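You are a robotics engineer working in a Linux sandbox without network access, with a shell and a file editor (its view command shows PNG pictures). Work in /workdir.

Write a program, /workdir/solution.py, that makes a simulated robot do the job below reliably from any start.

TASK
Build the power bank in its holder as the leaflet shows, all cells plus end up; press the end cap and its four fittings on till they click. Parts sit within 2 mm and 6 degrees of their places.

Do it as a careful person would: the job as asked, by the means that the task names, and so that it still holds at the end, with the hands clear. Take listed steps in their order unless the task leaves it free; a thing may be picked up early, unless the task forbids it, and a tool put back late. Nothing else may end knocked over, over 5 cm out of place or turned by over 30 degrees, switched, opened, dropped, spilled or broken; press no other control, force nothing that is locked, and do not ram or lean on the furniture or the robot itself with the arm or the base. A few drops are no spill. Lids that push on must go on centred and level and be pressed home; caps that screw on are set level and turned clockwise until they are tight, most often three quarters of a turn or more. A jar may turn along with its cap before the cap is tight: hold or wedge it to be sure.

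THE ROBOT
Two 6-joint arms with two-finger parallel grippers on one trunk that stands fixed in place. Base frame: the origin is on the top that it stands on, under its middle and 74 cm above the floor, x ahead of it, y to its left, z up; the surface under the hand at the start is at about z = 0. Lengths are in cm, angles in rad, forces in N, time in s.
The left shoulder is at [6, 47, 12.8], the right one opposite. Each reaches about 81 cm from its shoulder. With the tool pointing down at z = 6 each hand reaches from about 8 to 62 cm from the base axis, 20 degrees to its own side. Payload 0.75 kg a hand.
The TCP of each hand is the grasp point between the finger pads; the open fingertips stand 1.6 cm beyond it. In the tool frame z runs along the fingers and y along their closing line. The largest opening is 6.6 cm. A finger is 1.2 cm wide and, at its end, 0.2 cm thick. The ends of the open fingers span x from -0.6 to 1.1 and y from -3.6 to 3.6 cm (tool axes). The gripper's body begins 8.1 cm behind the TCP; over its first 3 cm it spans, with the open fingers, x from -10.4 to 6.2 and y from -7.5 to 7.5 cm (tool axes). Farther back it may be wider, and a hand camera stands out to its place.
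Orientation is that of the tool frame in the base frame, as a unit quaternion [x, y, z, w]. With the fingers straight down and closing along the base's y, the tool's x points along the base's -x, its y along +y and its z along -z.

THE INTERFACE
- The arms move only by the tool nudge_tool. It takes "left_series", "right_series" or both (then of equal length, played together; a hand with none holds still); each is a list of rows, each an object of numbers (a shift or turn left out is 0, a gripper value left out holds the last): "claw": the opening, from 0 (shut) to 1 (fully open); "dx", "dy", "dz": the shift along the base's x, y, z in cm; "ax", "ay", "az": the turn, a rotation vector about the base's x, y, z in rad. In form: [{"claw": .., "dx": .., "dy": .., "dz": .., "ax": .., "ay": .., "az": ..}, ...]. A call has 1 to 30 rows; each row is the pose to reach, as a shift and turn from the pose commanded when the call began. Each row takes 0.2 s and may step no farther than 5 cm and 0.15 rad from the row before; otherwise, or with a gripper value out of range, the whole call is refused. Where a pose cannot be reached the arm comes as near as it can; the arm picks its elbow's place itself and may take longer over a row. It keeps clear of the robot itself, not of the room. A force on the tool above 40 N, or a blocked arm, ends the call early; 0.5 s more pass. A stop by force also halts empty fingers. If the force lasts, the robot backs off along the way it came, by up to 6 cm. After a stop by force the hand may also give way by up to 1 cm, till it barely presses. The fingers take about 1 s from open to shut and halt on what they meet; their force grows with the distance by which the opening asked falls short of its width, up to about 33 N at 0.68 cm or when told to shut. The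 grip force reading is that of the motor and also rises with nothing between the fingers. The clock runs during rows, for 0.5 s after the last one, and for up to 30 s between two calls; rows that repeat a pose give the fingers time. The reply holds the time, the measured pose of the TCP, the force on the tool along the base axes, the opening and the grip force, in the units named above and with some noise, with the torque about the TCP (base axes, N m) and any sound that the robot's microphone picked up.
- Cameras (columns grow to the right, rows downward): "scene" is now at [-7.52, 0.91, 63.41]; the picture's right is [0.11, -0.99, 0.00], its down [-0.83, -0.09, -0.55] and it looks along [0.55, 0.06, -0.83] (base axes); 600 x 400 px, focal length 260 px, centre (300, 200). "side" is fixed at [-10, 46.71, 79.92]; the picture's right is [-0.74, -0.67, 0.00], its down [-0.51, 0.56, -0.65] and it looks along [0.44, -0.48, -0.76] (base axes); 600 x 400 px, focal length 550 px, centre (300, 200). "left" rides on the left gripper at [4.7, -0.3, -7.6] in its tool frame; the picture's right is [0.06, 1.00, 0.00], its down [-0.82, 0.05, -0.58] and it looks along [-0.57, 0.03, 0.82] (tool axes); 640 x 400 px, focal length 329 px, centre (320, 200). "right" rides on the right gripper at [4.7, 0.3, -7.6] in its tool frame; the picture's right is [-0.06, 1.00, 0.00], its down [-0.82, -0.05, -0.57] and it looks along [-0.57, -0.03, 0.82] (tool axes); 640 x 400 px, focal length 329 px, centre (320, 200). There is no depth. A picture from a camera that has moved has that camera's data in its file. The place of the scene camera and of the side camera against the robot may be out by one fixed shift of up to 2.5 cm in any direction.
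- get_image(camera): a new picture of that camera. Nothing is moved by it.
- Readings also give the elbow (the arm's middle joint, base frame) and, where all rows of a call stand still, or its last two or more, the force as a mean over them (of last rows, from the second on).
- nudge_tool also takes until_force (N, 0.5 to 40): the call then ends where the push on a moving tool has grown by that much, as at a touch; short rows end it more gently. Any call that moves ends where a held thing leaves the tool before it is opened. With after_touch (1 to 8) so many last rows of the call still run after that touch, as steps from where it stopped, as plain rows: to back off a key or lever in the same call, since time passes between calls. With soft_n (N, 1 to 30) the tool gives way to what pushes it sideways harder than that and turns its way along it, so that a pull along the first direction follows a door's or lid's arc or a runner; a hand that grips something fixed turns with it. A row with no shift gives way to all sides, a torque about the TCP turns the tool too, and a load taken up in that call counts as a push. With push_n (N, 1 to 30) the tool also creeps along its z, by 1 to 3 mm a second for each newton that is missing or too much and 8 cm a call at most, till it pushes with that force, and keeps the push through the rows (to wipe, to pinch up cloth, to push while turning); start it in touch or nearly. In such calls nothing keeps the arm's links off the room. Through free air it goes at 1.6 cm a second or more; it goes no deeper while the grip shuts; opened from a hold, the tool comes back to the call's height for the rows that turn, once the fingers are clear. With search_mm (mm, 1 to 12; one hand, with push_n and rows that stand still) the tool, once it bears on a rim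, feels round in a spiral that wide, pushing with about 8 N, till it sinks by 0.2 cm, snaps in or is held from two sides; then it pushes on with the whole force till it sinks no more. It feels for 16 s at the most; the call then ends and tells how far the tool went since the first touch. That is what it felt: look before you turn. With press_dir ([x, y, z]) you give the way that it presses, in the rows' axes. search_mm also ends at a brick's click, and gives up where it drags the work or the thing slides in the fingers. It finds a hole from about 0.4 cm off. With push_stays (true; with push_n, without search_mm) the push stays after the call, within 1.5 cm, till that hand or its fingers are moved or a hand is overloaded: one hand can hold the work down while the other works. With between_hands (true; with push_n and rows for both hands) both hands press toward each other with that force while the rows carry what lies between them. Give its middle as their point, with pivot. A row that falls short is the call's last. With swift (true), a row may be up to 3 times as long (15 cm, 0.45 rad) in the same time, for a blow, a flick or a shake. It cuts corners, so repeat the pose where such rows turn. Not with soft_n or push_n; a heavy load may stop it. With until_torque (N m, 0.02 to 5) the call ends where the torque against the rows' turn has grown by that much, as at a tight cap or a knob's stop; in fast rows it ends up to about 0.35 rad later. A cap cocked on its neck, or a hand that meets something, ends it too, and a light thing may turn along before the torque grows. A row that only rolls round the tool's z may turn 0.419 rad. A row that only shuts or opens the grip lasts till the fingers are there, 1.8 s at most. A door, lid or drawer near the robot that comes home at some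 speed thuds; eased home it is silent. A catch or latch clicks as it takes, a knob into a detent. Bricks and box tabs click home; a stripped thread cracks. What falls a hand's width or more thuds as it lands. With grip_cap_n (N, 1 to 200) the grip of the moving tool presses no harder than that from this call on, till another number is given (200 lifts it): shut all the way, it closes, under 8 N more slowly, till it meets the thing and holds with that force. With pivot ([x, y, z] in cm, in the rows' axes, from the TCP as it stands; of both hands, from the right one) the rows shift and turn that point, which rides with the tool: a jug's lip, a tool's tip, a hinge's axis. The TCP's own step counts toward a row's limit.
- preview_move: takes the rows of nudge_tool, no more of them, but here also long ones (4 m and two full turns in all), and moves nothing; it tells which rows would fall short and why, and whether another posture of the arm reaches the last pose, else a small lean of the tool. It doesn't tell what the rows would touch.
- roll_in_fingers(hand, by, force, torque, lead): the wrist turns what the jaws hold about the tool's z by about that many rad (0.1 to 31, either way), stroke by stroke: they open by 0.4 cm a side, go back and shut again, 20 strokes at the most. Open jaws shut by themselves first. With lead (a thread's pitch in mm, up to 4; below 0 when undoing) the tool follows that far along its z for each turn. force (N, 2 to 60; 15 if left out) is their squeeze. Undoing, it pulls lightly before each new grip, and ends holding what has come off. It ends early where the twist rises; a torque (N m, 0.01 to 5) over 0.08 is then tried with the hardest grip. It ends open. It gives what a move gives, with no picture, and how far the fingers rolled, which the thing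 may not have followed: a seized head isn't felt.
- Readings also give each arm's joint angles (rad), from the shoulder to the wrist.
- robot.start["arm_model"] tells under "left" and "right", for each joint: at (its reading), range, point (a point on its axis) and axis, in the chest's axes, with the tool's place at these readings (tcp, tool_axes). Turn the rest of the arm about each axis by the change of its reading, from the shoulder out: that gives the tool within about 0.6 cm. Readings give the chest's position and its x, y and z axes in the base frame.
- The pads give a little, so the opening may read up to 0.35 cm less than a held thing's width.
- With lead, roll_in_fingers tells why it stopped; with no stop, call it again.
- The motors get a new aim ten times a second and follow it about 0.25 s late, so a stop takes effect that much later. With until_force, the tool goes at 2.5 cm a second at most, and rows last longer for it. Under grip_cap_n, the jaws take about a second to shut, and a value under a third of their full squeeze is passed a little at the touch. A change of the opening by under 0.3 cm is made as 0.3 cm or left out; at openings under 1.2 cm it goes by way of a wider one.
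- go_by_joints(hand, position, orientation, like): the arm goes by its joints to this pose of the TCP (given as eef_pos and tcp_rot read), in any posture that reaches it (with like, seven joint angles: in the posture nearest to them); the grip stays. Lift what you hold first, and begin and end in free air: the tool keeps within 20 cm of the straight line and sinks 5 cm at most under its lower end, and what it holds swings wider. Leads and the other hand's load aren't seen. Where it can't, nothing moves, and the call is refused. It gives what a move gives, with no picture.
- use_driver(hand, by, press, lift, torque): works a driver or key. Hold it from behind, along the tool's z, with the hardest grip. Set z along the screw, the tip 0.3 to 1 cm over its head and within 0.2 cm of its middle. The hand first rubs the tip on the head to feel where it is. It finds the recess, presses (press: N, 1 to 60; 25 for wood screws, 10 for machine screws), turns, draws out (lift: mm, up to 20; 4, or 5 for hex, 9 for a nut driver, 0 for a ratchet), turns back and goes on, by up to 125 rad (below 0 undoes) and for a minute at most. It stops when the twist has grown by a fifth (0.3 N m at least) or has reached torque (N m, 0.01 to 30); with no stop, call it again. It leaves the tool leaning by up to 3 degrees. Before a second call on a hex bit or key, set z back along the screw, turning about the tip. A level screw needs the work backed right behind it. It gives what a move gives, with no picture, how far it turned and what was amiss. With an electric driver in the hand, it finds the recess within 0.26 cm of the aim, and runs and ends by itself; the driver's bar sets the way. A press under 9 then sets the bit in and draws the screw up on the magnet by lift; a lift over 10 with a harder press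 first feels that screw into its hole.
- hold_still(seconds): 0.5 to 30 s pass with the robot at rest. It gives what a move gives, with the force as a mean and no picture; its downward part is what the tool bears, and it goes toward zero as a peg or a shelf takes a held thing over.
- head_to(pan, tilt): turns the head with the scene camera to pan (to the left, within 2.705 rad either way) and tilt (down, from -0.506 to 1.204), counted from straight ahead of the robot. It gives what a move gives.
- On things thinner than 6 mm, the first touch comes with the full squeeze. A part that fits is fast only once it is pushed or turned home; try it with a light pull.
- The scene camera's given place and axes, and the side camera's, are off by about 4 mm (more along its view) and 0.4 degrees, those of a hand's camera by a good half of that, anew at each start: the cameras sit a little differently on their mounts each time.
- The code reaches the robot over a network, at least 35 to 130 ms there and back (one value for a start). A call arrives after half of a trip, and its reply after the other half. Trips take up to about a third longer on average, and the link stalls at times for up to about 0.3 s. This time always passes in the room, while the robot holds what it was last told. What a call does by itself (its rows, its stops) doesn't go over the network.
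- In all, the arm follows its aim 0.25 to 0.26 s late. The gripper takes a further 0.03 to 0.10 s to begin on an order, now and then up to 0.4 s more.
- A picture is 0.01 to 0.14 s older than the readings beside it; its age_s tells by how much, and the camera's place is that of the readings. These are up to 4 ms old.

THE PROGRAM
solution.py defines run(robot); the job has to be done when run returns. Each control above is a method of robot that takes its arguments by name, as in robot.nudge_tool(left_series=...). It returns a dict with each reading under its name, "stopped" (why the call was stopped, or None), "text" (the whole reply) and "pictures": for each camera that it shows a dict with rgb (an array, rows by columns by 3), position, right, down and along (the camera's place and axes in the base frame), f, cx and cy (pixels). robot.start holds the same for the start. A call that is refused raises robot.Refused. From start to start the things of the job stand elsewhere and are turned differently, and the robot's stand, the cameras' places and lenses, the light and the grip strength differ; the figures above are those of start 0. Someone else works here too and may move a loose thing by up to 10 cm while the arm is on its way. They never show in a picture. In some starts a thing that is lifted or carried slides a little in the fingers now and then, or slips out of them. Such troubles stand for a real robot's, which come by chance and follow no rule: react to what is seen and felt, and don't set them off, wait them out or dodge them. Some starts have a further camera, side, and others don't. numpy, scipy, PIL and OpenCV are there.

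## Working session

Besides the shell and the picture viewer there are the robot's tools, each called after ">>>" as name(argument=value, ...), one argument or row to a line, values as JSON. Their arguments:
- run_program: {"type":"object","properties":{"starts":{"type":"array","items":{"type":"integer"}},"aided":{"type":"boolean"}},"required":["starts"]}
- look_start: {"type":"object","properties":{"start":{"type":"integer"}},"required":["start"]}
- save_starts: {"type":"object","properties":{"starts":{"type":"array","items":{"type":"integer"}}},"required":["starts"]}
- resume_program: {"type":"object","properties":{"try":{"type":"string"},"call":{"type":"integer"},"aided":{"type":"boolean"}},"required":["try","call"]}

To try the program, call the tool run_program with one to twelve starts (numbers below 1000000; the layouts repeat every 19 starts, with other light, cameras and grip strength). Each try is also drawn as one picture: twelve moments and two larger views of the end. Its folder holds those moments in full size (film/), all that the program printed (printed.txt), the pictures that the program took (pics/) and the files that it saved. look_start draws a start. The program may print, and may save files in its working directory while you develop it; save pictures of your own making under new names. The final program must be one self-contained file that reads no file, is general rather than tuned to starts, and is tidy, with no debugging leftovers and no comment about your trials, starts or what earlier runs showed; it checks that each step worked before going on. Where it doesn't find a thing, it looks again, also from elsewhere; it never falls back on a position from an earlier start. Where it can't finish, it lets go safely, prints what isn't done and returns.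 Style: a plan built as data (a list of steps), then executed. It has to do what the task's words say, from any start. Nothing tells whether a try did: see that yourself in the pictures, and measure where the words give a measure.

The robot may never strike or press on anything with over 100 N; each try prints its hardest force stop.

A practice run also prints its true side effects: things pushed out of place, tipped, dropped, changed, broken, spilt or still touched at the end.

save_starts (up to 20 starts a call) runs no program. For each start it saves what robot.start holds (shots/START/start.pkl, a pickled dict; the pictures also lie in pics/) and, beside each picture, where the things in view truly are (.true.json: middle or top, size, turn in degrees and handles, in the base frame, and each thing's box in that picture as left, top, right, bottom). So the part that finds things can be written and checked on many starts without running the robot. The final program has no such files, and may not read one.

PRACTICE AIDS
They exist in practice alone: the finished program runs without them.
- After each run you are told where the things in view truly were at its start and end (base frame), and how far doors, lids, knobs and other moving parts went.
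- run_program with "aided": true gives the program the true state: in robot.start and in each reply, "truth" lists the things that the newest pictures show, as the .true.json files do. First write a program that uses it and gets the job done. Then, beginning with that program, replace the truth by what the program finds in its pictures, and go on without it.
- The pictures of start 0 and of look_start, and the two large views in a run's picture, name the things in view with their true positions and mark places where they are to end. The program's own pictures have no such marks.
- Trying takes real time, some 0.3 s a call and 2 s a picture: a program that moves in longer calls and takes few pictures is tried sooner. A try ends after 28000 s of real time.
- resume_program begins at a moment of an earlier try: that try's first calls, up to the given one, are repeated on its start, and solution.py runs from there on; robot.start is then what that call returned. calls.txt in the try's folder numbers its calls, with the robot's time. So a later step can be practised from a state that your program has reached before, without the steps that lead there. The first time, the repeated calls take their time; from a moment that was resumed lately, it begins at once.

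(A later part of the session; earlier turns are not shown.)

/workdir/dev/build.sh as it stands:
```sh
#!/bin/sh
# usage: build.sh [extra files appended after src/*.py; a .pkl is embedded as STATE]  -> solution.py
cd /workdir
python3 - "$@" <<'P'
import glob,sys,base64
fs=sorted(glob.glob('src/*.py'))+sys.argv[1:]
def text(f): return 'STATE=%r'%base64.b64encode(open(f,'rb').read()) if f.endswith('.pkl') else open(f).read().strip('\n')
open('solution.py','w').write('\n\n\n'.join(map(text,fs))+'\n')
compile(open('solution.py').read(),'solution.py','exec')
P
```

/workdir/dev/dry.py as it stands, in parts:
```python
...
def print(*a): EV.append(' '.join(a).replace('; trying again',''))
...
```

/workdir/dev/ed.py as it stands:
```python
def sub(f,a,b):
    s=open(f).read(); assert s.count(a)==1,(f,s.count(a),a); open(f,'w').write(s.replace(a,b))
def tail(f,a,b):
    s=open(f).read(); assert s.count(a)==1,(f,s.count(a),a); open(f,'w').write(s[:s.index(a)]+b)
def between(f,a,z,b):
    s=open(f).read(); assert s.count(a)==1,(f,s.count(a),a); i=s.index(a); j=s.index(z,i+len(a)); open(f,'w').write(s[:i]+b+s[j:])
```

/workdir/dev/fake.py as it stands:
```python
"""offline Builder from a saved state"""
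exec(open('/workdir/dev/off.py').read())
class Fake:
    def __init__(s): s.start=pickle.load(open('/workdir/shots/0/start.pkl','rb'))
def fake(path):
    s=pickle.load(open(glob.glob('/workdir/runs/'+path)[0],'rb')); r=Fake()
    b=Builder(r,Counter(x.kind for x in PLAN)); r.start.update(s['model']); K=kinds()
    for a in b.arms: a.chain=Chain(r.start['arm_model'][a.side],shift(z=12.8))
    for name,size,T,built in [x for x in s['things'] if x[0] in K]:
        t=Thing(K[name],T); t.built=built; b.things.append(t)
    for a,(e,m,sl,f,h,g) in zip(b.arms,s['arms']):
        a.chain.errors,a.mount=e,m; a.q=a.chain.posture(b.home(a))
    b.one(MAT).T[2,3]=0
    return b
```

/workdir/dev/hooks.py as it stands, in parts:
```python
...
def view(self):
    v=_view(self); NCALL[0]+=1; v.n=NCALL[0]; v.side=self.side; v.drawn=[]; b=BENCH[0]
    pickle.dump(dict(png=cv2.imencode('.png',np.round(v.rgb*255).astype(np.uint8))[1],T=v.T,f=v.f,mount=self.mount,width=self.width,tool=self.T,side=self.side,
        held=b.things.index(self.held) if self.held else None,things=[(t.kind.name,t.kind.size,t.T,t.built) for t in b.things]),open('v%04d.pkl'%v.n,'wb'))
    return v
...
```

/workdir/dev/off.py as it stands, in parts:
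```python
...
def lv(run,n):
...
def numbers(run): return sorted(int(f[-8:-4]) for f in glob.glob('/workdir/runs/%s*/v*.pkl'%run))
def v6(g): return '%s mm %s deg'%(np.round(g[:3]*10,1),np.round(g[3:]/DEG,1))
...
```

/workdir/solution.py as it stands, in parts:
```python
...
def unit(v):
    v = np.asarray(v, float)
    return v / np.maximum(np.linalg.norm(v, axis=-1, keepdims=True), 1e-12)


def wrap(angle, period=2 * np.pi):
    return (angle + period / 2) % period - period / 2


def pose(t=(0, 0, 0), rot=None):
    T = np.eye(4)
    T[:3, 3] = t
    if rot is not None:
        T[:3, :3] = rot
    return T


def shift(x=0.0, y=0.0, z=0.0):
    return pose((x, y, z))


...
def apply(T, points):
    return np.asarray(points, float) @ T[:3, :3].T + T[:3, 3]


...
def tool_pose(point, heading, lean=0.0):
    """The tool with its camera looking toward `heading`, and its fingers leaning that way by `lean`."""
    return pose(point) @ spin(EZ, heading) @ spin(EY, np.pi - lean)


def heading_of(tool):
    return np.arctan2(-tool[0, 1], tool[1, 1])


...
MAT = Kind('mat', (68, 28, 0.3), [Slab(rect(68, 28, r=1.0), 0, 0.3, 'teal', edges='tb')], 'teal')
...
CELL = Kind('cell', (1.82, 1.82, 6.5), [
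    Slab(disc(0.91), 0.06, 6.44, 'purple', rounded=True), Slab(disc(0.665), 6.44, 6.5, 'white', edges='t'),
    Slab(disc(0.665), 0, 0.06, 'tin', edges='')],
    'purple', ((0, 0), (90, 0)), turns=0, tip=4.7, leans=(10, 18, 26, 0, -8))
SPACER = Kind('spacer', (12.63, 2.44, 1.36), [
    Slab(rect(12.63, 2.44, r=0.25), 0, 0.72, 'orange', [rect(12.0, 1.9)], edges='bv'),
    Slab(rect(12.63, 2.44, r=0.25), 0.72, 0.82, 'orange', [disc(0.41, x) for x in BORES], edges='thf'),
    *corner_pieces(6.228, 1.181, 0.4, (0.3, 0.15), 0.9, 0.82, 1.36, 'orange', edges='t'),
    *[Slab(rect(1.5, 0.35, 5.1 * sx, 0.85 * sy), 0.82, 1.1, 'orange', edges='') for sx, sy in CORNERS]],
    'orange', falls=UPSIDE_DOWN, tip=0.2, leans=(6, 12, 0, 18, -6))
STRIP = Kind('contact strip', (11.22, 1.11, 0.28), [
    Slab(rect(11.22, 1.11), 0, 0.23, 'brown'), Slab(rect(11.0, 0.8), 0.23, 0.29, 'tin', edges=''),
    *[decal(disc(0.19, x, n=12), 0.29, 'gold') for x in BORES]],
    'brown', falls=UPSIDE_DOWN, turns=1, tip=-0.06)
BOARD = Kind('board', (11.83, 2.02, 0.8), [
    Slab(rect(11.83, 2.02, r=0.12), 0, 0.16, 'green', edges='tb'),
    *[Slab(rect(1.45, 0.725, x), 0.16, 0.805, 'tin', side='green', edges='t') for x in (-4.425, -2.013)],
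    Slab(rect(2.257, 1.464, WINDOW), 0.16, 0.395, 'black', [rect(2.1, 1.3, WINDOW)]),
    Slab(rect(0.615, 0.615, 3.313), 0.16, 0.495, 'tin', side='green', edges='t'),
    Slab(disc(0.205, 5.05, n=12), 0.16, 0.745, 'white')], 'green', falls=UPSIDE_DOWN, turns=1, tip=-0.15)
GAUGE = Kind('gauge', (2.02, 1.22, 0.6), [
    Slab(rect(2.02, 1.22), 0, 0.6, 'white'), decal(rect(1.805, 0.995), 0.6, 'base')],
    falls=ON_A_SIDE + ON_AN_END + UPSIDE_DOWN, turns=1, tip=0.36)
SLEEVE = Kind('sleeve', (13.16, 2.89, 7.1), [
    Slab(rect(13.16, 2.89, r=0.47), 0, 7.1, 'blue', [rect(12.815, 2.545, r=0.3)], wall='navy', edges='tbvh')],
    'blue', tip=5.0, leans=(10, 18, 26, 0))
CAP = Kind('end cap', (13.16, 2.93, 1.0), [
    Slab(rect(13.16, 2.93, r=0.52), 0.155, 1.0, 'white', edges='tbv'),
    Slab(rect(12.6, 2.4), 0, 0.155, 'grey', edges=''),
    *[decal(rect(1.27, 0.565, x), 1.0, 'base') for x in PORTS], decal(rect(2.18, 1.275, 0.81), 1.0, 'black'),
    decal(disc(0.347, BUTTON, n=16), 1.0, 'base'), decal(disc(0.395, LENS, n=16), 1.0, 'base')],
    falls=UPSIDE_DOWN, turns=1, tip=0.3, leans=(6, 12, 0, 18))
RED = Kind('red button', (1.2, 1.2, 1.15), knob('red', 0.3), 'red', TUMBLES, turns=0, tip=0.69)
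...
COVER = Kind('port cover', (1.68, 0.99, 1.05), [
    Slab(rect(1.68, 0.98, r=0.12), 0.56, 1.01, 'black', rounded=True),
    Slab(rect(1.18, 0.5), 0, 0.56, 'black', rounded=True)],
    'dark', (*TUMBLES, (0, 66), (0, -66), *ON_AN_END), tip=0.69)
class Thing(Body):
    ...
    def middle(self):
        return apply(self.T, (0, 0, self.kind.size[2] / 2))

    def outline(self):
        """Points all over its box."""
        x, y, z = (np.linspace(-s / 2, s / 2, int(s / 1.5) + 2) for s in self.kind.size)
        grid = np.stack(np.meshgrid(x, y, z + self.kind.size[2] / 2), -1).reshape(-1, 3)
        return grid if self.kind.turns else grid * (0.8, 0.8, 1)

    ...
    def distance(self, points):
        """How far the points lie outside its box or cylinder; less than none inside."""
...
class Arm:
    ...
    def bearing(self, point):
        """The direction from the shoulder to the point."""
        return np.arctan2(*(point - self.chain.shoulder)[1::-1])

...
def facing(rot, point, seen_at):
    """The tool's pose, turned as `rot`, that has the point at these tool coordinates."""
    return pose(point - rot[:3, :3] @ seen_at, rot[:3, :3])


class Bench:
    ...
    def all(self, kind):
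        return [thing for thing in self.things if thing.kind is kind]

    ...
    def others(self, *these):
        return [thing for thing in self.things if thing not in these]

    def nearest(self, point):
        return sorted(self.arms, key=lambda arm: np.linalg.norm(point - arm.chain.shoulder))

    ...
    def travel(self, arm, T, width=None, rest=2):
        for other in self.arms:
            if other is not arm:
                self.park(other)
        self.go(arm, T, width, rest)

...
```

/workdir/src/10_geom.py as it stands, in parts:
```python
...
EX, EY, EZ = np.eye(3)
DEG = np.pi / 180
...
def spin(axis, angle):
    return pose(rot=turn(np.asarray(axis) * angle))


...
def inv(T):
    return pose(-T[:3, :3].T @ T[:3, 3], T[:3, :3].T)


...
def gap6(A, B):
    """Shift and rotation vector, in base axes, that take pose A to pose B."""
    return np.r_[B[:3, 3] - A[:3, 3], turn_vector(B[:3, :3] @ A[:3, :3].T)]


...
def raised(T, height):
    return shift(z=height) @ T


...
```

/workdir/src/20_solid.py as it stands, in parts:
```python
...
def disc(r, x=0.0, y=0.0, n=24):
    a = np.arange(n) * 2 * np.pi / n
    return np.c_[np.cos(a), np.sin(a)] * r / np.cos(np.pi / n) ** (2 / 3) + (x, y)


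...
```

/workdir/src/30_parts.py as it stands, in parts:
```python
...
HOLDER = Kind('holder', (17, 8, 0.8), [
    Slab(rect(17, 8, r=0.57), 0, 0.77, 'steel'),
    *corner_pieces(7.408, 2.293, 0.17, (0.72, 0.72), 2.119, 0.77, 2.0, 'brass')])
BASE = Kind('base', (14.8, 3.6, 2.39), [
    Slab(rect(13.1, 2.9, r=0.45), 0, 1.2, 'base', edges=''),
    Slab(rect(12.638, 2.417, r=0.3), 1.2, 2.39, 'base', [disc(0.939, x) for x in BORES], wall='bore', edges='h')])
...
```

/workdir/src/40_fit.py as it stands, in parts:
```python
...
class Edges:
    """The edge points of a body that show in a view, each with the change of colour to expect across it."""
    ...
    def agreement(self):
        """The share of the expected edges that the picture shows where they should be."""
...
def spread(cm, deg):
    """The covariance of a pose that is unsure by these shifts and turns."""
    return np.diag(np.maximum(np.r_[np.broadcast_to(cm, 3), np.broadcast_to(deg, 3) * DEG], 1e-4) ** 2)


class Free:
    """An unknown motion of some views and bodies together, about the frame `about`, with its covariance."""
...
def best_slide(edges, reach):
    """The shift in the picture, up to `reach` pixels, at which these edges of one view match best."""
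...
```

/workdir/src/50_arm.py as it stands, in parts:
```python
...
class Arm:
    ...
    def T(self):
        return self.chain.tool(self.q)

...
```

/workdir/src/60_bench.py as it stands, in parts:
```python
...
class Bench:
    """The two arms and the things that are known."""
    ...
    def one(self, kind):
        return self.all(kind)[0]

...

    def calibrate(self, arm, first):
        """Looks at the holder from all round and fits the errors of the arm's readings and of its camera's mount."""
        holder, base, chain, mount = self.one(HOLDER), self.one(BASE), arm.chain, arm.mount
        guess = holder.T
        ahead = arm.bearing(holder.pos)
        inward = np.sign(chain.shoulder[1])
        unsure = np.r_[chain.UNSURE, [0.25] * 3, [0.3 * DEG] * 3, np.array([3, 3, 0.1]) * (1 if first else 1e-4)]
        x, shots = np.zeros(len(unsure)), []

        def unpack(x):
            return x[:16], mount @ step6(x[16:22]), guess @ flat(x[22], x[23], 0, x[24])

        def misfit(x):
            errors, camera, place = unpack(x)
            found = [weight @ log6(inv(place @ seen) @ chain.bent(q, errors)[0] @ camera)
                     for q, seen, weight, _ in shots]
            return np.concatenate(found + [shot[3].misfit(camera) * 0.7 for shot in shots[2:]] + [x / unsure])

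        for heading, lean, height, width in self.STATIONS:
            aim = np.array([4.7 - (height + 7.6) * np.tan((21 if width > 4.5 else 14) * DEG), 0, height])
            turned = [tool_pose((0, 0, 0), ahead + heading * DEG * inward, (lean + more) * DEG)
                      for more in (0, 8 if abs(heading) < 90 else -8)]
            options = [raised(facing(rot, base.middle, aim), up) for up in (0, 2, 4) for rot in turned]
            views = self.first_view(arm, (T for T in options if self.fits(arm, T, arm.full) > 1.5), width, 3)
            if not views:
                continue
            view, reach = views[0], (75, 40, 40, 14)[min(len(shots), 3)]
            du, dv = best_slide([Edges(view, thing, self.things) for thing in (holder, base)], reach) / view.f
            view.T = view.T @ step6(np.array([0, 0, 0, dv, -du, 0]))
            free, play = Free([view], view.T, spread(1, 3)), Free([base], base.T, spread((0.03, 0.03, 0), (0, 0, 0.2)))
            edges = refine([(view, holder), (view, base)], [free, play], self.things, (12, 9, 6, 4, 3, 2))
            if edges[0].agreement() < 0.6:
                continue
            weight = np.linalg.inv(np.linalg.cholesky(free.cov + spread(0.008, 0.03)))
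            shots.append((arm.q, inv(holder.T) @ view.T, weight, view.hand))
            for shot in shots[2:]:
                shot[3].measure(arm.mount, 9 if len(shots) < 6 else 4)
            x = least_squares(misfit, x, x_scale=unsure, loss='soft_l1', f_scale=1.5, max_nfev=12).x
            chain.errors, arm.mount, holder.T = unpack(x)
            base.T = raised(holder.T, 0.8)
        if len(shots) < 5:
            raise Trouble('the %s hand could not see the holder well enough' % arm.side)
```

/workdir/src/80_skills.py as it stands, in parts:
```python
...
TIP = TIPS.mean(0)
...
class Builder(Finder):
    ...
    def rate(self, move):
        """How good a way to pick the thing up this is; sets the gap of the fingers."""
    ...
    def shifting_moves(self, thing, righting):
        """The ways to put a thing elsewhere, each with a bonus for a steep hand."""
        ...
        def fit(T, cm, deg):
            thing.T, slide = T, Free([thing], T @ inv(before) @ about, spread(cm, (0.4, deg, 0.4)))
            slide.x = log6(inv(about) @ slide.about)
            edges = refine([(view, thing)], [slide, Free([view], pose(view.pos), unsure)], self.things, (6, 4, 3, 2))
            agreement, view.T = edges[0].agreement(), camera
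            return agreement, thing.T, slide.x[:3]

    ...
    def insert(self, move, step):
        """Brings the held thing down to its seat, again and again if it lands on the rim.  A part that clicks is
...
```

View /workdir/v/show.jpg

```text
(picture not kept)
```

```bash
cd /workdir && cat src/40_fit.py | sed -n 1,259p
```

```text
# ---------------------------------------------------------------- fitting shapes to pictures

class View:
    """A picture with the pose T of its camera; `hand` holds the fingers that stand in it."""

    def __init__(self, picture, T=None, hand=None):
        self.rgb = np.asarray(picture['rgb'], np.float32) / 255
        self.f = picture['f']
        self.centre = np.array([picture['cx'], picture['cy']]) - 0.5
        self.size = np.array(self.rgb.shape[1::-1])
        axes = np.array([picture[k] for k in ('right', 'down', 'along')], float).T
        self.read = pose(picture['position'], Rotation.from_matrix(axes).as_matrix())
        self.T = self.read.copy() if T is None else T
        self.hand, self.masks = hand, None

    @property
    def pos(self):
        return self.T[:3, 3]

    def project(self, points):
        p = apply(inv(self.T), points)
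        return p[..., :2] / np.maximum(p[..., 2:], 0.5) * self.f + self.centre

    def rays(self, uv):
        uv = np.asarray(uv, float)
        return np.concatenate([(uv - self.centre) / self.f, np.ones(uv.shape[:-1] + (1,))], -1) @ self.T[:3, :3].T

    def on_level(self, uv, z):
        d = self.rays(uv)
        return self.pos + d * ((z - self.pos[2]) / np.minimum(d[..., 2:], -1e-3))

    def inside(self, uv, margin=0):
        return ((uv >= margin) & (uv <= self.size - 1 - margin)).all(-1)

    def sample(self, uv, image=None):
        uv = np.asarray(uv, np.float32)
        return cv2.remap(self.rgb if image is None else image, uv[..., 0], uv[..., 1], cv2.INTER_LINEAR,
                         borderMode=cv2.BORDER_REPLICATE)

    def look(self, uv, scene):
        """Depth and colour that the scene should show at these pixels."""
        d = self.rays(uv)
        reach = -self.pos[2] / np.minimum(d[:, 2], -1e-3)
        colour = np.tile(paint('wood'), (len(d), 1))
        for body in scene:
            body.cast(self.pos, d, reach, colour)
        if self.hand is not None:
            self.hand.cast(uv, reach, colour)
        return reach, colour


class Edges:
    """The edge points of a body that show in a view, each with the change of colour to expect across it."""

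    def __init__(self, view, body, scene, spacing=4.0):
        self.view, self.body = view, body
        eye = apply(inv(body.T), view.pos)
        found = []
        for slab in body.slabs:
            near = np.linalg.norm(np.clip(eye, slab.lo, slab.hi) - eye)
            found.append(slab.samples(eye, spacing * max(near, 6) / view.f))
        self.p, self.way = (np.vstack(part) for part in zip(*found))
        uv, normal, depth = self.project()
        self.keep(view.inside(uv, 4) & (depth > 2))
        uv, normal, depth = self.project()
        n = len(uv)
        probes = np.vstack([uv + normal * s for s in (-0.4, 0.4, -2.0, 2.0)])
        reach, colour = view.look(probes, scene if body in scene else [body, *scene])
        reach, colour = reach.reshape(4, n), colour.reshape(4, n, 4)
        shading, colour = colour[0, :, 3] == colour[1, :, 3], colour[..., :3]
        slack = 0.04 + 2.5 * depth / view.f + 0.25 * np.abs(self.way[:, 2])
        beyond = reach - depth
        shows = (beyond[:2].min(0) > -slack) & (np.abs(beyond[:2]).min(0) < slack) & (beyond.min(0) > -1.5)
        change, wide = colour[1] - colour[0], colour[3] - colour[2]
        alone = np.linalg.norm(change - wide, axis=1) < 0.4 * np.linalg.norm(change, axis=1)
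        grey = change.mean(1, keepdims=True)
        hue = [c / (c.mean(1, keepdims=True) + 0.08) for c in colour[:2]]
        tinted = np.linalg.norm(np.diff(hue[1] - hue[0], axis=1), axis=1)[:, None] > 0.3
        self.tint = unit(np.where(tinted, change - 0.7 * grey, change))
        self.contrast = np.abs((change * self.tint).sum(1))
        self.trust = np.where(alone, 1.0, 0.25) * np.where(tinted[:, 0] | (np.abs(grey[:, 0]) > 0.3), 1.0, 0.6)
        self.trust[shading] *= 0.25
        free = ~view.hand.at(view.hand.near, uv) if view.hand is not None else True
        self.keep(shows & free & (self.contrast > 0.05))

    def __len__(self):
        return len(self.p)

    def keep(self, which):
        for key in ('p', 'way', 'tint', 'contrast', 'trust'):
            if hasattr(self, key):
                setattr(self, key, getattr(self, key)[which])

    def project(self):
        to_view = inv(self.view.T) @ self.body.T
        p, way = apply(to_view, self.p), self.way @ to_view[:3, :3].T
        depth = np.maximum(p[:, 2:], 0.5)
        along = unit(way[:, :2] - p[:, :2] * way[:, 2:] / depth)
        return p[:, :2] / depth * self.view.f + self.view.centre, along[:, ::-1] * (1, -1), p[:, 2]

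    def slopes(self, span):
        """Offsets across each edge point, and how strongly the picture changes there as expected."""
        uv, normal, _ = self.project()
        s = np.arange(-span - 2, span + 2.1, 0.5)
        line = uv[:, None] + normal[:, None] * s[:, None]
        aside = normal[:, None, ::-1] * (1, -1)
        profile = sum(self.view.sample(line + aside * k) for k in (-1.2, 0, 1.2)) / 3
        slope = gaussian_filter1d(np.einsum('nsc,nc->ns', profile, self.tint), 1.2, axis=1, order=1) * 2
        level = gaussian_filter1d(profile.mean(2), 3.0, axis=1)
        return s, slope, slope / (0.012 + 0.05 * level + 0.06 * self.contrast[:, None])

    def measure(self, span):
        """Finds each point's edge in the picture: where it lies, and how sure that is."""
        uv, normal, _ = self.project()
        s, slope, strength = self.slopes(span)
        mid, left, right = slope[:, 1:-1], slope[:, :-2], slope[:, 2:]
        strength, s = strength[:, 1:-1], s[1:-1]
        score = np.where((mid > left) & (mid >= right) & (strength > 0.12),
                         np.minimum(np.abs(strength), 2.0) ** 0.7 * np.exp(-(s / span) ** 2), 0)
        row, best = np.arange(len(uv)), score.argmax(1)
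        l, m, r = left[row, best], mid[row, best], right[row, best]
        offset = s[best] + np.clip(0.25 * (r - l) / np.maximum(2 * m - l - r, 1e-9), -0.25, 0.25)
        self.seen, self.normal = uv + normal * offset[:, None], normal
        self.sure = np.where(score[row, best] > 0, np.minimum(strength[row, best], 1.0), 0)

    def misfit(self):
        """The pixel errors, and their derivatives by a motion of the body in the camera's frame."""
        p = apply(inv(self.view.T) @ self.body.T, self.p)
        xy = p[:, :2] / p[:, 2:]
        error = ((xy * self.view.f + self.view.centre - self.seen) * self.normal).sum(1)
        by_shift = np.c_[self.normal, -(xy * self.normal).sum(1)] * self.view.f / p[:, 2:]
        return error, np.c_[by_shift, np.cross(p, by_shift)]

    def agreement(self):
        """The share of the expected edges that the picture shows where they should be."""
        if not len(self):
            return 0.0
        self.measure(2.0)
        good = (np.abs(self.misfit()[0]) < 1.0) * np.minimum(self.sure * 3, 1)
        return float((good * self.trust).sum() / self.trust.sum())


def pooled(edges):
    """The agreement of all these edges together; none if they are too few to tell."""
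    count = sum(map(len, edges))
    return sum(e.agreement() * len(e) for e in edges) / count if count > 10 else 0.0


def adjoint(T):
    """Carries a small motion (shift, turn) from the frame T into the frame that T is given in."""
    R, t = T[:3, :3], T[:3, 3]
    return np.block([[R, np.cross(t, R, axisb=0, axisc=0)], [np.zeros((3, 3)), R]])


def spread(cm, deg):
    """The covariance of a pose that is unsure by these shifts and turns."""
    return np.diag(np.maximum(np.r_[np.broadcast_to(cm, 3), np.broadcast_to(deg, 3) * DEG], 1e-4) ** 2)


class Free:
    """An unknown motion of some views and bodies together, about the frame `about`, with its covariance."""

    def __init__(self, members, about, cov):
        self.members, self.about, self.cov = members, about.copy(), cov
        self.weight, self.x = np.linalg.inv(cov), np.zeros(6)

    def advance(self, dx):
        motion = self.about @ step6(dx) @ inv(self.about)
        self.about = self.about @ step6(dx)
        self.x = self.x + dx
        for member in self.members:
            member.T = tidy(motion @ member.T)


def solve(edges, frees, scale):
    """One robust Gauss-Newton step."""
    H = block_diag(*[f.weight for f in frees])
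    g = H @ np.concatenate([f.x for f in frees])
    for e in edges:
        error, by_motion = e.misfit()
        J = np.hstack([by_motion @ adjoint(inv(e.view.T) @ f.about) * ((e.body in f.members) - (e.view in f.members))
                       for f in frees])
        w = e.sure * e.trust / (1 + (error / scale) ** 2) ** 2 / max(scale, 1.0) ** 2
        H += J.T @ (J * w[:, None])
        g += J.T @ (w * error)
    covariance = np.linalg.inv(H)
    dx = -covariance @ g
    for k, f in enumerate(frees):
        own = slice(6 * k, 6 * k + 6)
        f.advance(dx[own])
        f.cov = covariance[own, own]


def refine(pairs, frees, scene, spans=(6, 4, 2.5, 2)):
    """Moves the unknowns until each (view, body) pair lines up.  Returns the pairs' edges."""
    edges = []
    for k, span in enumerate(spans):
        if k % 2 == 0:
            edges = [Edges(view, body, scene) for view, body in pairs]
        used = [e for e in edges if len(e)]
        for _ in range(2):
            for e in used:
                e.measure(span)
            for _ in range(2):
                solve(used, frees, span * 0.45)
    return edges


def best_slide(edges, reach):
    """The shift in the picture, up to `reach` pixels, at which these edges of one view match best."""
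    view = edges[0].view
    uv, normal, _ = (np.concatenate(part) for part in zip(*[e.project() for e in edges]))
    tint, contrast, trust = (np.concatenate([getattr(e, key) for e in edges]) for key in ('tint', 'contrast', 'trust'))
    some = np.arange(len(uv))[::len(uv) // 400 + 1]
    soft = cv2.GaussianBlur(view.rgb, (0, 0), 1.2)
    steps = np.arange(-reach, reach + 0.1, 1.5)
    slides, score = np.stack(np.meshgrid(steps, steps), -1).reshape(-1, 2), np.zeros(len(steps) ** 2)
    for part in np.array_split(some, len(some) // 40 + 1):
        at, across = uv[part, None] + slides, normal[part, None] * 1.5
        change = np.einsum('nsc,nc->ns', view.sample(at + across, soft) - view.sample(at - across, soft), tint[part])
        score += trust[part] @ np.clip(change / (0.03 + 0.35 * contrast[part, None]), -0.3, 1)
    best = (score * (1 - 0.12 * (slides ** 2).sum(1) / reach ** 2)).argmax()
    return slides[best]


def rate_poses(edges, poses, blur):
    """How well the picture matches these edges with their body at each of many poses."""
    view, some = edges.view, slice(None, None, len(edges) // 120 + 1)
    to_view = (inv(view.T) @ poses).astype(np.float32)
    p, way = (np.asarray(v[some], np.float32) @ to_view[:, :3, :3].transpose(0, 2, 1) for v in (edges.p, edges.way))
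    p += to_view[:, None, :3, 3]
    xy = p[..., :2] / np.maximum(p[..., 2:], 0.5)
    across = unit(way[..., :2] - xy * way[..., 2:])[..., ::-1] * (1, -1) * blur * 1.25
    uv, soft = xy * view.f + view.centre, cv2.GaussianBlur(view.rgb, (0, 0), blur)
    change = np.einsum('snc,nc->sn', view.sample(uv + across, soft) - view.sample(uv - across, soft), edges.tint[some])
    score = np.clip(change / (0.03 + 0.35 * edges.contrast[some]), -0.3, 1) * view.inside(uv)
    return score @ edges.trust[some] / edges.trust[some].sum()


def motions(about, *ranges):
    """All motions about a frame that combine the given shifts along, and turns about, its axes."""
    grid = np.stack(np.meshgrid(*ranges, indexing='ij'), -1).reshape(-1, 6)
    steps = np.tile(np.eye(4), (len(grid), 1, 1))
    steps[:, :3, :3], steps[:, :3, 3] = Rotation.from_rotvec(grid[:, 3:]).as_matrix(), grid[:, :3]
    return about @ steps @ inv(about)


def best_few(edges, poses, blur, count):
    """The best of the poses that clearly differ from each other."""
    score, found = rate_poses(edges, poses, blur), []
    marks = np.c_[edges.p[::len(edges) // 8 + 1], np.ones(len(edges))[::len(edges) // 8 + 1]]
    places = (poses @ marks.T)[:, :3]
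    pixel = np.linalg.norm(places[0].mean(1) - edges.view.pos) / edges.view.f
    while len(found) < count and score.max() > 0:
        best = score.argmax()
        found.append(poses[best])
        score[np.abs(places - places[best]).max((1, 2)) < 4 * blur * pixel] = 0
    return found
```

```bash
cd /workdir && cat > /tmp/e.py <<'P'
import sys; sys.path.insert(0,'dev')
from ed import *
f='src/60_bench.py'
sub(f,'''    def calibrate(self, arm, first):
        """Looks at the holder from all round and fits the errors of the arm's readings and of its camera's mount."""
''','''    def sight(self, view, reach):
        """Fits the view's pose to the holder, which is sought within `reach` pixels of its place and then farther
        out.  Returns the covariance of that pose, or None."""
        start, base, both = view.T, self.one(BASE), (self.one(HOLDER), self.one(BASE))
        for lead, reach in [((0, 0), reach), ((0, 0), 50), *[(lead, 50) for lead in disc(80, n=8)]]:
            view.T = start @ spin((lead[1], -lead[0], 0), 1 / view.f)
            du, dv = best_slide([Edges(view, thing, self.things) for thing in both], reach)
            view.T = view.T @ spin((dv, -du, 0), 1 / view.f)
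            free, play = Free([view], view.T, spread(1, 3)), Free([base], base.T, spread((0.03, 0.03, 0), (0, 0, 0.2)))
            if refine(list(product([view], both)), [free, play], self.things, (12, 9, 6, 4, 3, 2))[0].agreement() > 0.6:
                return free.cov
            base.T = raised(both[0].T, 0.8)
        return None

    def calibrate(self, arm, first):
        """Looks at the holder from all round, once more where that fails, and fits the errors of the arm's readings
        and of its camera's mount."""
''')
sub(f,"        x, shots = np.zeros(len(unsure)), []\n","        x, shots, seen_from = np.zeros(len(unsure)), [], set()\n")
sub(f,'''        for heading, lean, height, width in self.STATIONS:
''','''        for station in (station for station in 2 * self.STATIONS if station not in seen_from):
            heading, lean, height, width = station
''')
between(f,'''            if not views:
                continue
            view, reach''','''            for shot in shots[2:]:''','''            cov = self.sight(views[0], (75, 40, 40, 14)[min(len(shots), 3)]) if views else None
            if cov is None:
                continue
            seen_from.add(station)
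            weight = np.linalg.inv(np.linalg.cholesky(cov + spread(0.008, 0.03)))
            shots.append((arm.q, inv(holder.T) @ views[0].T, weight, views[0].hand))
''')
P
python /tmp/e.py && awk 'length>120{print FILENAME": "FNR}' src/*.py; cat > /tmp/t.py <<'P'
exec(open('/workdir/dev/off.py').read())
import time
b=Bench.__new__(Bench)
_r=refine
def refine(*a,**k):
    e=_r(*a,**k); A.append('%.2f/%d'%(e[0].agreement(),len(e[0]))); return e
for n in numbers('061_start185')[1:]:
    v=lv('061_start185',n); b.things=[t for t in v.things if t.slabs]; T=v.T; A=[]; t0=time.time()
    c=b.sight(v,75 if n<20 else 40); H=b.one(HOLDER).T
    print(n,c is not None,A,v6(gap6(H,T@inv(v.T)@H)),'%.1fs'%(time.time()-t0))
P
python /tmp/t.py; sed -n '/^def disc/,/^$/p' src/*.py
```

```text
6 True ['0.21/282', '0.22/284', '0.28/274', '0.35/257', '0.11/326', '0.26/262', '0.22/284', '0.64/307'] [-24.6  -6.1   4. ] mm [-2.8  4.5  6.5] deg 1.6s
8 False ['0.16/328', '0.21/292', '0.21/225', '0.17/327', '0.14/274', '0.32/295', '0.18/233', '0.15/230', '0.34/162', '0.07/152'] [-27.2  63.1  -3.7] mm [14.4  7.9  1.3] deg 2.0s
10 True ['0.12/274', '0.11/403', '0.28/283', '0.14/419', '0.34/300', '0.16/394', '0.20/367', '0.85/304'] [-24.4 -22.4   3.7] mm [-1.3  2.2  6.9] deg 1.8s
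12 True ['0.37/216', '0.48/215', '0.43/226', '0.09/225', '0.09/292', '0.08/293', '0.12/329', '0.40/185', '0.94/209'] [-23.6 -24.5   6.3] mm [-0.9  2.6  6.7] deg 1.8s
15 False ['0.25/346', '0.26/348', '0.37/228', '0.15/332', '0.28/348', '0.17/332', '0.13/246', '0.11/155', '0.12/168', '0.27/161'] [ 15.8  29.2 -17.6] mm [ 9.3 -6.   4. ] deg 1.9s
17 True ['0.90/255'] [-21.2 -18.1   2.9] mm [-1.8  1.2  6.8] deg 0.3s
19 True ['0.98/244'] [-4.3  4.4 -5.2] mm [-1.8  4.3  2.6] deg 0.3s
21 True ['0.92/121'] [-0.2  0.9  1.4] mm [ 0.4  1.1 -0.3] deg 0.1s
23 True ['0.91/170'] [ 0.1  0.3 -0.5] mm [ 0.2  0.1 -0.1] deg 0.1s
def disc(r, x=0.0, y=0.0, n=24):
    a = np.arange(n) * 2 * np.pi / n
    return np.c_[np.cos(a), np.sin(a)] * r / np.cos(np.pi / n) ** (2 / 3) + (x, y)
```

```bash
cd /workdir && cat > /tmp/e.py <<'P'
import sys; sys.path.insert(0,'dev')
from ed import *
f='src/60_bench.py'
between(f,'''        """Fits the view's pose to the holder, which is sought''','''    def calibrate(''','''        """Fits the view's pose to the holder, which is sought within `reach` pixels of its place and, in doubt,
        farther out and turned.  Returns the covariance of that pose, or None."""
        start, holder, base, fits = view.T, self.one(HOLDER), self.one(BASE), []
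        for yaw, reach in [(0, reach), *[(yaw, 100) for yaw in (0, 4, -4, 8, -8, 12, -12)]]:
            view.T = holder.T @ spin(EZ, yaw * DEG) @ inv(holder.T) @ start
            du, dv = best_slide([Edges(view, thing, self.things) for thing in (holder, base)], reach)
            view.T = view.T @ spin((dv, -du, 0), 1 / view.f)
            free, play = Free([view], view.T, spread(1, 3)), Free([base], base.T, spread((0.03, 0.03, 0), (0, 0, 0.2)))
            edges = refine([(view, holder), (view, base)], [free, play], self.things, (12, 9, 6, 4, 3, 2))
            fits.append((edges[0].agreement(), view.T, free.cov))
            base.T = raised(holder.T, 0.8)
            if fits[-1][0] > 0.8:
                break
        agreement, view.T, cov = max(fits, key=lambda fit: fit[0])
        return cov if agreement > 0.6 else None

''')
P
python /tmp/e.py && awk 'length>120{print FILENAME": "FNR}' src/*.py; python /tmp/t.py; cat > /tmp/t2.py <<'P'
exec(open('/workdir/dev/off.py').read())
import time
b=Bench.__new__(Bench)
_r=refine
def refine(*a,**k):
    e=_r(*a,**k); A.append('%.2f'%(e[0].agreement())); return e
for run in sys.argv[1:]:
    out=[]
    for n in numbers(run)[1:19]:
        v=lv(run,n)
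        if v.d['side']=='scene': break
        k=len(out)%9; b.things=[t for t in v.things if t.slabs]; T=v.T; A=[]
        c=b.sight(v,(75,40,40,14)[min(k,3)]); out.append(A[0] if len(A)==1 else '(%s>%s)'%(A[0],max(A)))
    print(run,*out,flush=True)
P
timeout 170 python /tmp/t2.py 061_start18{3,4,6,7,8,9} 061_start190 > /tmp/a.txt & timeout 170 python /tmp/t2.py 059_start17{5,6,7,8,9} 059_start18{0,1,2} > /tmp/b.txt; wait; cat /tmp/a.txt /tmp/b.txt
```

```text
6 True ['0.21/282', '0.21/284', '0.18/278', '0.83/319'] [-22.8 -18.7   3.2] mm [-1.9  3.3  6.8] deg 1.4s
8 True ['0.16/328', '0.17/340', '0.15/320', '0.91/265'] [-22.2 -19.3   4.9] mm [-1.4  3.   7.2] deg 1.8s
10 True ['0.12/274', '0.20/283', '0.10/392', '0.84/278'] [-24.4 -22.4   3.7] mm [-1.3  2.2  6.9] deg 1.6s
12 True ['0.37/216', '0.39/222', '0.10/192', '0.39/210', '0.08/183', '0.94/208'] [-23.6 -24.5   6.2] mm [-0.9  2.6  6.8] deg 2.6s
15 True ['0.25/346', '0.20/346', '0.15/328', '0.84/370'] [-19.2 -20.7   7.1] mm [-1.   2.4  7.2] deg 1.8s
17 True ['0.90/255'] [-21.2 -18.1   2.9] mm [-1.8  1.2  6.8] deg 0.3s
19 True ['0.98/244'] [-4.3  4.4 -5.2] mm [-1.8  4.3  2.6] deg 0.2s
21 True ['0.92/121'] [-0.2  0.9  1.4] mm [ 0.4  1.1 -0.3] deg 0.1s
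23 True ['0.91/170'] [ 0.1  0.3 -0.5] mm [ 0.2  0.1 -0.1] deg 0.1s
061_start183 0.83 0.89 0.92 0.91 0.94 0.91 0.97 0.94 0.91 0.93 0.96 0.94 0.91 0.98 0.93 0.98 0.98 0.94
061_start184
061_start186 0.81 0.88 0.90 0.96 0.93 0.89 0.98 0.93 0.89 0.88 0.91 0.90 0.87 0.95 0.92 0.96 0.96 0.90
061_start187 0.87 0.90 0.93 0.92 0.95 0.91 0.98 0.95 0.92 0.86 0.89 0.90 0.90 0.97 0.92 0.98 0.96 0.92
061_start188 (0.78>0.78) 0.94 0.90 0.90 0.95 0.95 0.94 0.95 0.93 0.83 0.94 0.90 0.90 0.97 0.96 0.96 0.96 0.85
061_start189 0.86 0.96 0.89 0.92 0.95 0.93 0.97 0.93 0.91 0.86 0.82 0.84 0.90 0.95 0.96 0.98 0.95 0.93
061_start190 0.84 0.94 0.91 0.93 0.95 0.90 0.97 0.93 0.91 0.88 0.88 0.94 0.89 0.97 0.94 0.99 0.98 0.93
059_start175 (0.75>0.75) 0.96 0.84 0.88 0.95 0.95 0.93 0.93 0.92 0.86 0.96 0.91 0.91 0.97 0.96 0.96 0.98 0.90
059_start176 0.81 0.95 0.91 0.92 0.95 0.98 0.96 0.94 0.91 (0.78>0.79) 0.95 0.88 0.91 0.97 0.94 0.96 0.97 0.89
059_start177 0.83 0.88 0.91 0.92 0.96 0.93 0.98 0.95 0.91 0.86 0.90 0.90 0.91 0.98 0.92 0.98 0.98 0.92
059_start178 0.87 0.91 0.94 0.93 0.97 0.92 0.99 0.98 0.92 0.85 0.87 0.84 0.91 0.95 0.93 0.97 0.98 0.89
059_start179 0.85 0.95 0.92 0.91 0.96 0.94 0.96 0.95 0.91 0.88 0.89 0.91 0.90 0.97 0.93 0.97 0.96 0.93
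059_start180 0.84 0.95 0.91 0.94 0.95 0.91 0.97 0.93 0.91 0.89 0.90 0.91 0.91 0.98 0.92 0.98 0.97 0.91
059_start181 (0.79>0.80) 0.94 0.87 0.90 0.96 0.96 0.95 0.92 0.88 0.86 0.96 0.90 0.89 0.96 0.93 0.95 0.98 0.92
059_start182 0.83 0.89 0.92 0.91 0.94 0.91 0.97 0.92 0.91 0.88 0.92 0.91 0.91 0.97 0.94 0.98 0.94 0.93
```

```bash
cd /workdir && rm -rf keep/src_062; cp -r src keep/src_062; dev/build.sh && echo built && wc -l solution.py && awk 'length>120' solution.py; python -m pyflakes solution.py 2>&1 | head; grep -n -i "open(\|pickle\|truth\|start[0-9 ]*[0-9]\|debug\|trial\|log(" solution.py; grep -n "print(" solution.py; sed -n '/def sight/,/could not see the holder/p' solution.py; sed -n '/def shoves/,/def set_down/p' solution.py
```

```text
built
2147 solution.py
python3.13: No module named pyflakes
2096:                print('%s; trying again' % trouble)
2140:                print('The %s sits in its place, but it has not been heard to click.' % step.kind.name)
2142:        print('The power bank is built.')
2144:        print('Stopped: %s.  Not done: %s.' % (trouble, ', '.join(step.kind.name for step in PLAN[done:])))
    def sight(self, view, reach):
        """Fits the view's pose to the holder, which is sought within `reach` pixels of its place and, in doubt,
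        farther out and turned.  Returns the covariance of that pose, or None."""
        start, holder, base, fits = view.T, self.one(HOLDER), self.one(BASE), []
        for yaw, reach in [(0, reach), *[(yaw, 100) for yaw in (0, 4, -4, 8, -8, 12, -12)]]:
            view.T = holder.T @ spin(EZ, yaw * DEG) @ inv(holder.T) @ start
            du, dv = best_slide([Edges(view, thing, self.things) for thing in (holder, base)], reach)
            view.T = view.T @ spin((dv, -du, 0), 1 / view.f)
            free, play = Free([view], view.T, spread(1, 3)), Free([base], base.T, spread((0.03, 0.03, 0), (0, 0, 0.2)))
            edges = refine([(view, holder), (view, base)], [free, play], self.things, (12, 9, 6, 4, 3, 2))
            fits.append((edges[0].agreement(), view.T, free.cov))
            base.T = raised(holder.T, 0.8)
            if fits[-1][0] > 0.8:
                break
        agreement, view.T, cov = max(fits, key=lambda fit: fit[0])
        return cov if agreement > 0.6 else None

    def calibrate(self, arm, first):
        """Looks at the holder from all round, once more where that fails, and fits the errors of the arm's readings
        and of its camera's mount."""
        holder, base, chain, mount = self.one(HOLDER), self.one(BASE), arm.chain, arm.mount
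        guess = holder.T
        ahead = arm.bearing(holder.pos)
        inward = np.sign(chain.shoulder[1])
        unsure = np.r_[chain.UNSURE, [0.25] * 3, [0.3 * DEG] * 3, np.array([3, 3, 0.1]) * (1 if first else 1e-4)]
        x, shots, seen_from = np.zeros(len(unsure)), [], set()

        def unpack(x):
            return x[:16], mount @ step6(x[16:22]), guess @ flat(x[22], x[23], 0, x[24])

        def misfit(x):
            errors, camera, place = unpack(x)
            found = [weight @ log6(inv(place @ seen) @ chain.bent(q, errors)[0] @ camera)
                     for q, seen, weight, _ in shots]
            return np.concatenate(found + [shot[3].misfit(camera) * 0.7 for shot in shots[2:]] + [x / unsure])

        for station in (station for station in 2 * self.STATIONS if station not in seen_from):
            heading, lean, height, width = station
            aim = np.array([4.7 - (height + 7.6) * np.tan((21 if width > 4.5 else 14) * DEG), 0, height])
            turned = [tool_pose((0, 0, 0), ahead + heading * DEG * inward, (lean + more) * DEG)
                      for more in (0, 8 if abs(heading) < 90 else -8)]
            options = [raised(facing(rot, base.middle, aim), up) for up in (0, 2, 4) for rot in turned]
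            views = self.first_view(arm, (T for T in options if self.fits(arm, T, arm.full) > 1.5), width, 3)
            cov = self.sight(views[0], (75, 40, 40, 14)[min(len(shots), 3)]) if views else None
            if cov is None:
                continue
            seen_from.add(station)
            weight = np.linalg.inv(np.linalg.cholesky(cov + spread(0.008, 0.03)))
            shots.append((arm.q, inv(holder.T) @ views[0].T, weight, views[0].hand))
            for shot in shots[2:]:
                shot[3].measure(arm.mount, 9 if len(shots) < 6 else 4)
            x = least_squares(misfit, x, x_scale=unsure, loss='soft_l1', f_scale=1.5, max_nfev=12).x
            chain.errors, arm.mount, holder.T = unpack(x)
            base.T = raised(holder.T, 0.8)
        if len(shots) < 5:
            raise Trouble('the %s hand could not see the holder well enough' % arm.side)
    def shoves(self, thing):
        """The ways to push a thing along its length till it can be gripped: the arm, the first pose of its shut
        fingers and the shift."""
        before, points = thing.T, apply(thing.T, thing.outline())
        axis, ground = before[:3, np.argmax(thing.kind.size)], points[:, 2].min()
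        gaps = {other: min(other.distance(points).min() - 0.2, 0.3) for other in self.others(thing, *self.all(MAT))}
        for length, sign in product((3, 4.5, 6, 7.5), (1, -1) * bool(abs(axis[2]) < 0.5)):
            way, steps = unit(axis * (sign, sign, 0)), np.arange(0, length + 0.1, 0.75)
            thing.T = pose(way * (length - 1)) @ before
            worthwhile = (all(o.distance(points + way * s).min() > gap for o, gap in gaps.items() for s in steps)
                          and any(self.rate(move) > -np.inf for move, _ in self.shifting_moves(thing, False)))
            thing.T = before
            behind = np.r_[thing.middle[:2], 0.6 * thing.middle[2] + 0.4 * ground] - way * max(thing.kind.size) / 2
            for back, arm, swing, lean in product((1.3, 1.9), self.nearest(behind), (0, 90, -90), (0, 15) * worthwhile):
                heading = arm.bearing(behind) + wrap(np.arctan2(way[1], way[0]) - arm.bearing(behind), np.pi / 2)
                first = facing(tool_pose((0, 0, 0), heading + swing * DEG, lean * DEG), behind - way * back, TIP)
                if (all(self.fits(arm, raised(first, up), 0) > 0.05 for up in (0, 3.5))
                        and all(self.fits(arm, pose(way * s) @ first, 0, thing) > 0.05 for s in steps + 0.7)):
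                    yield arm, first, way * (length + 0.7)

    def shove(self, thing):
        """Pushes a thing that lies too close to another out into the open, if there is a way to."""
        for arm, first, by in islice(self.shoves(thing), 1):
            self.travel(arm, raised(first, 3.5), 0)
            self.lower(arm, first, PAD, (1.7, 1.0, 0.45, 0), 0.16, 0.15, 1.0)
            arm.follow(arm.line(pose(by) @ first, 0.4), rest=1)
            arm.follow(arm.line(raised(pose(-0.6 * unit(by)) @ arm.T, 0.6), 0.6))
            arm.follow(arm.line(raised(arm.T, 3.0), 0.8))
            thing.T = pose(by) @ thing.T
            raise Trouble('the %s had to be pushed clear' % thing.kind.name, thing)

    def set_down(self, move, goal):
```

```bash
cd /workdir && cat > /tmp/e.py <<'P'
import sys; sys.path.insert(0,'dev')
from ed import *
f='src/80_skills.py'
between(f,'''    def shoves(self, thing):''','''            self.travel(arm, raised(first, 3.5), 0)''','''    def escapes(self, thing):
        """The free ways along a lying thing's length to where it can be gripped: direction and distance."""
        before, points = thing.T, apply(thing.T, thing.outline())
        axis = before[:3, np.argmax(thing.kind.size)]
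        if abs(axis[2]) > 0.5:
            return
        gaps = {other: min(other.distance(points).min() - 0.2, 0.3) for other in self.others(thing, *self.all(MAT))}
        for length, sign in product((3, 4.5, 6, 7.5), (1, -1)):
            way = unit(axis * (sign, sign, 0))
            swept = np.vstack([points + way * far for far in np.arange(0, length + 0.1, 0.75)])
            if all(other.distance(swept).min() > gap for other, gap in gaps.items()):
                thing.T = pose(way * (length - 1)) @ before
                grippable = any(self.rate(move) > -np.inf for move, _ in self.shifting_moves(thing, False))
                thing.T = before
                if grippable:
                    yield way, length

    def shoves(self, thing):
        """How the shut fingers can push the thing one of these ways: the arm, its first pose and its shift."""
        height = 0.6 * thing.middle[2] + 0.4 * apply(thing.T, thing.kind.corners)[:, 2].min()
        for way, length in self.escapes(thing):
            behind = np.r_[thing.middle[:2], height] - way * max(thing.kind.size) / 2
            for back, arm, swing, lean in product((1.3, 1.9), self.nearest(behind), (0, 90, -90), (0, 15)):
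                heading = arm.bearing(behind) + wrap(np.arctan2(way[1], way[0]) - arm.bearing(behind), np.pi / 2)
                first = facing(tool_pose((0, 0, 0), heading + swing * DEG, lean * DEG), behind - way * back, TIP)
                stroke = [pose(way * far) @ first for far in np.arange(0.7, length + 0.8, 0.75)]
                if (all(self.fits(arm, raised(first, up), 0) > 0.05 for up in (0, 3.5))
                        and all(self.fits(arm, T, 0, thing) > 0.05 for T in stroke)):
                    yield arm, first, way * (length + 0.7)

    def shove(self, thing):
        """Pushes a thing that lies too close to another out into the open, if there is a way to."""
        for arm, first, by in self.shoves(thing):
''')
P
python /tmp/e.py && cat > /tmp/t.py <<'P'
exec(open('/workdir/dev/fake.py').read())
b=fake('059_start180/f408.pkl'); c=[t for t in b.all(CELL) if not t.built][0]
for arm,first,by in islice(b.shoves(c),2):
    print(arm.side,apply(first,TIP).round(2),round(heading_of(first)/DEG),first[:3,2].round(2),by.round(1))
print(list(b.shoves([t for t in b.all(CELL) if t.built][0])), [len(list(islice(b.shoves(b.one(k)),1))) for k in (SPACER,STRIP,BOARD,GAUGE,SLEEVE,CAP,RED,COVER)])
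P
python /tmp/t.py && rm -rf keep/src_062 && cp -r src keep/src_062 && dev/build.sh && echo built && awk 'length>120' solution.py; sed -n '/    def shove(/,/def set_down/p' solution.py; tail -15 solution.py; cp solution.py keep/solution_062.py
```

```text
left [32.83  8.5   0.89] -91 [-0. -0. -1.] [-3.7  0.   0. ]
left [32.83  8.5   0.89] -1 [ 0. -0. -1.] [-3.7  0.   0. ]
[] [1, 1, 1, 1, 1, 1, 0, 1]
built
    def shove(self, thing):
        """Pushes a thing that lies too close to another out into the open, if there is a way to."""
        for arm, first, by in self.shoves(thing):
            self.travel(arm, raised(first, 3.5), 0)
            self.lower(arm, first, PAD, (1.7, 1.0, 0.45, 0), 0.16, 0.15, 1.0)
            arm.follow(arm.line(pose(by) @ first, 0.4), rest=1)
            arm.follow(arm.line(raised(pose(-0.6 * unit(by)) @ arm.T, 0.6), 0.6))
            arm.follow(arm.line(raised(arm.T, 3.0), 0.8))
            thing.T = pose(by) @ thing.T
            raise Trouble('the %s had to be pushed clear' % thing.kind.name, thing)

    def set_down(self, move, goal):

def run(robot):
    builder, done = Builder(robot, Counter(step.kind for step in PLAN)), 0
    try:
        builder.find_fixtures()
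        for step in PLAN:
            if not builder.do(step):
                print('The %s sits in its place, but it has not been heard to click.' % step.kind.name)
            done += 1
        print('The power bank is built.')
    except (Trouble, robot.Refused) as trouble:
        print('Stopped: %s.  Not done: %s.' % (trouble, ', '.join(step.kind.name for step in PLAN[done:])))
    for finish in (builder.empty_hands, *[partial(builder.park, arm) for arm in builder.arms]):
        with suppress(Trouble, robot.Refused):
            finish()
```

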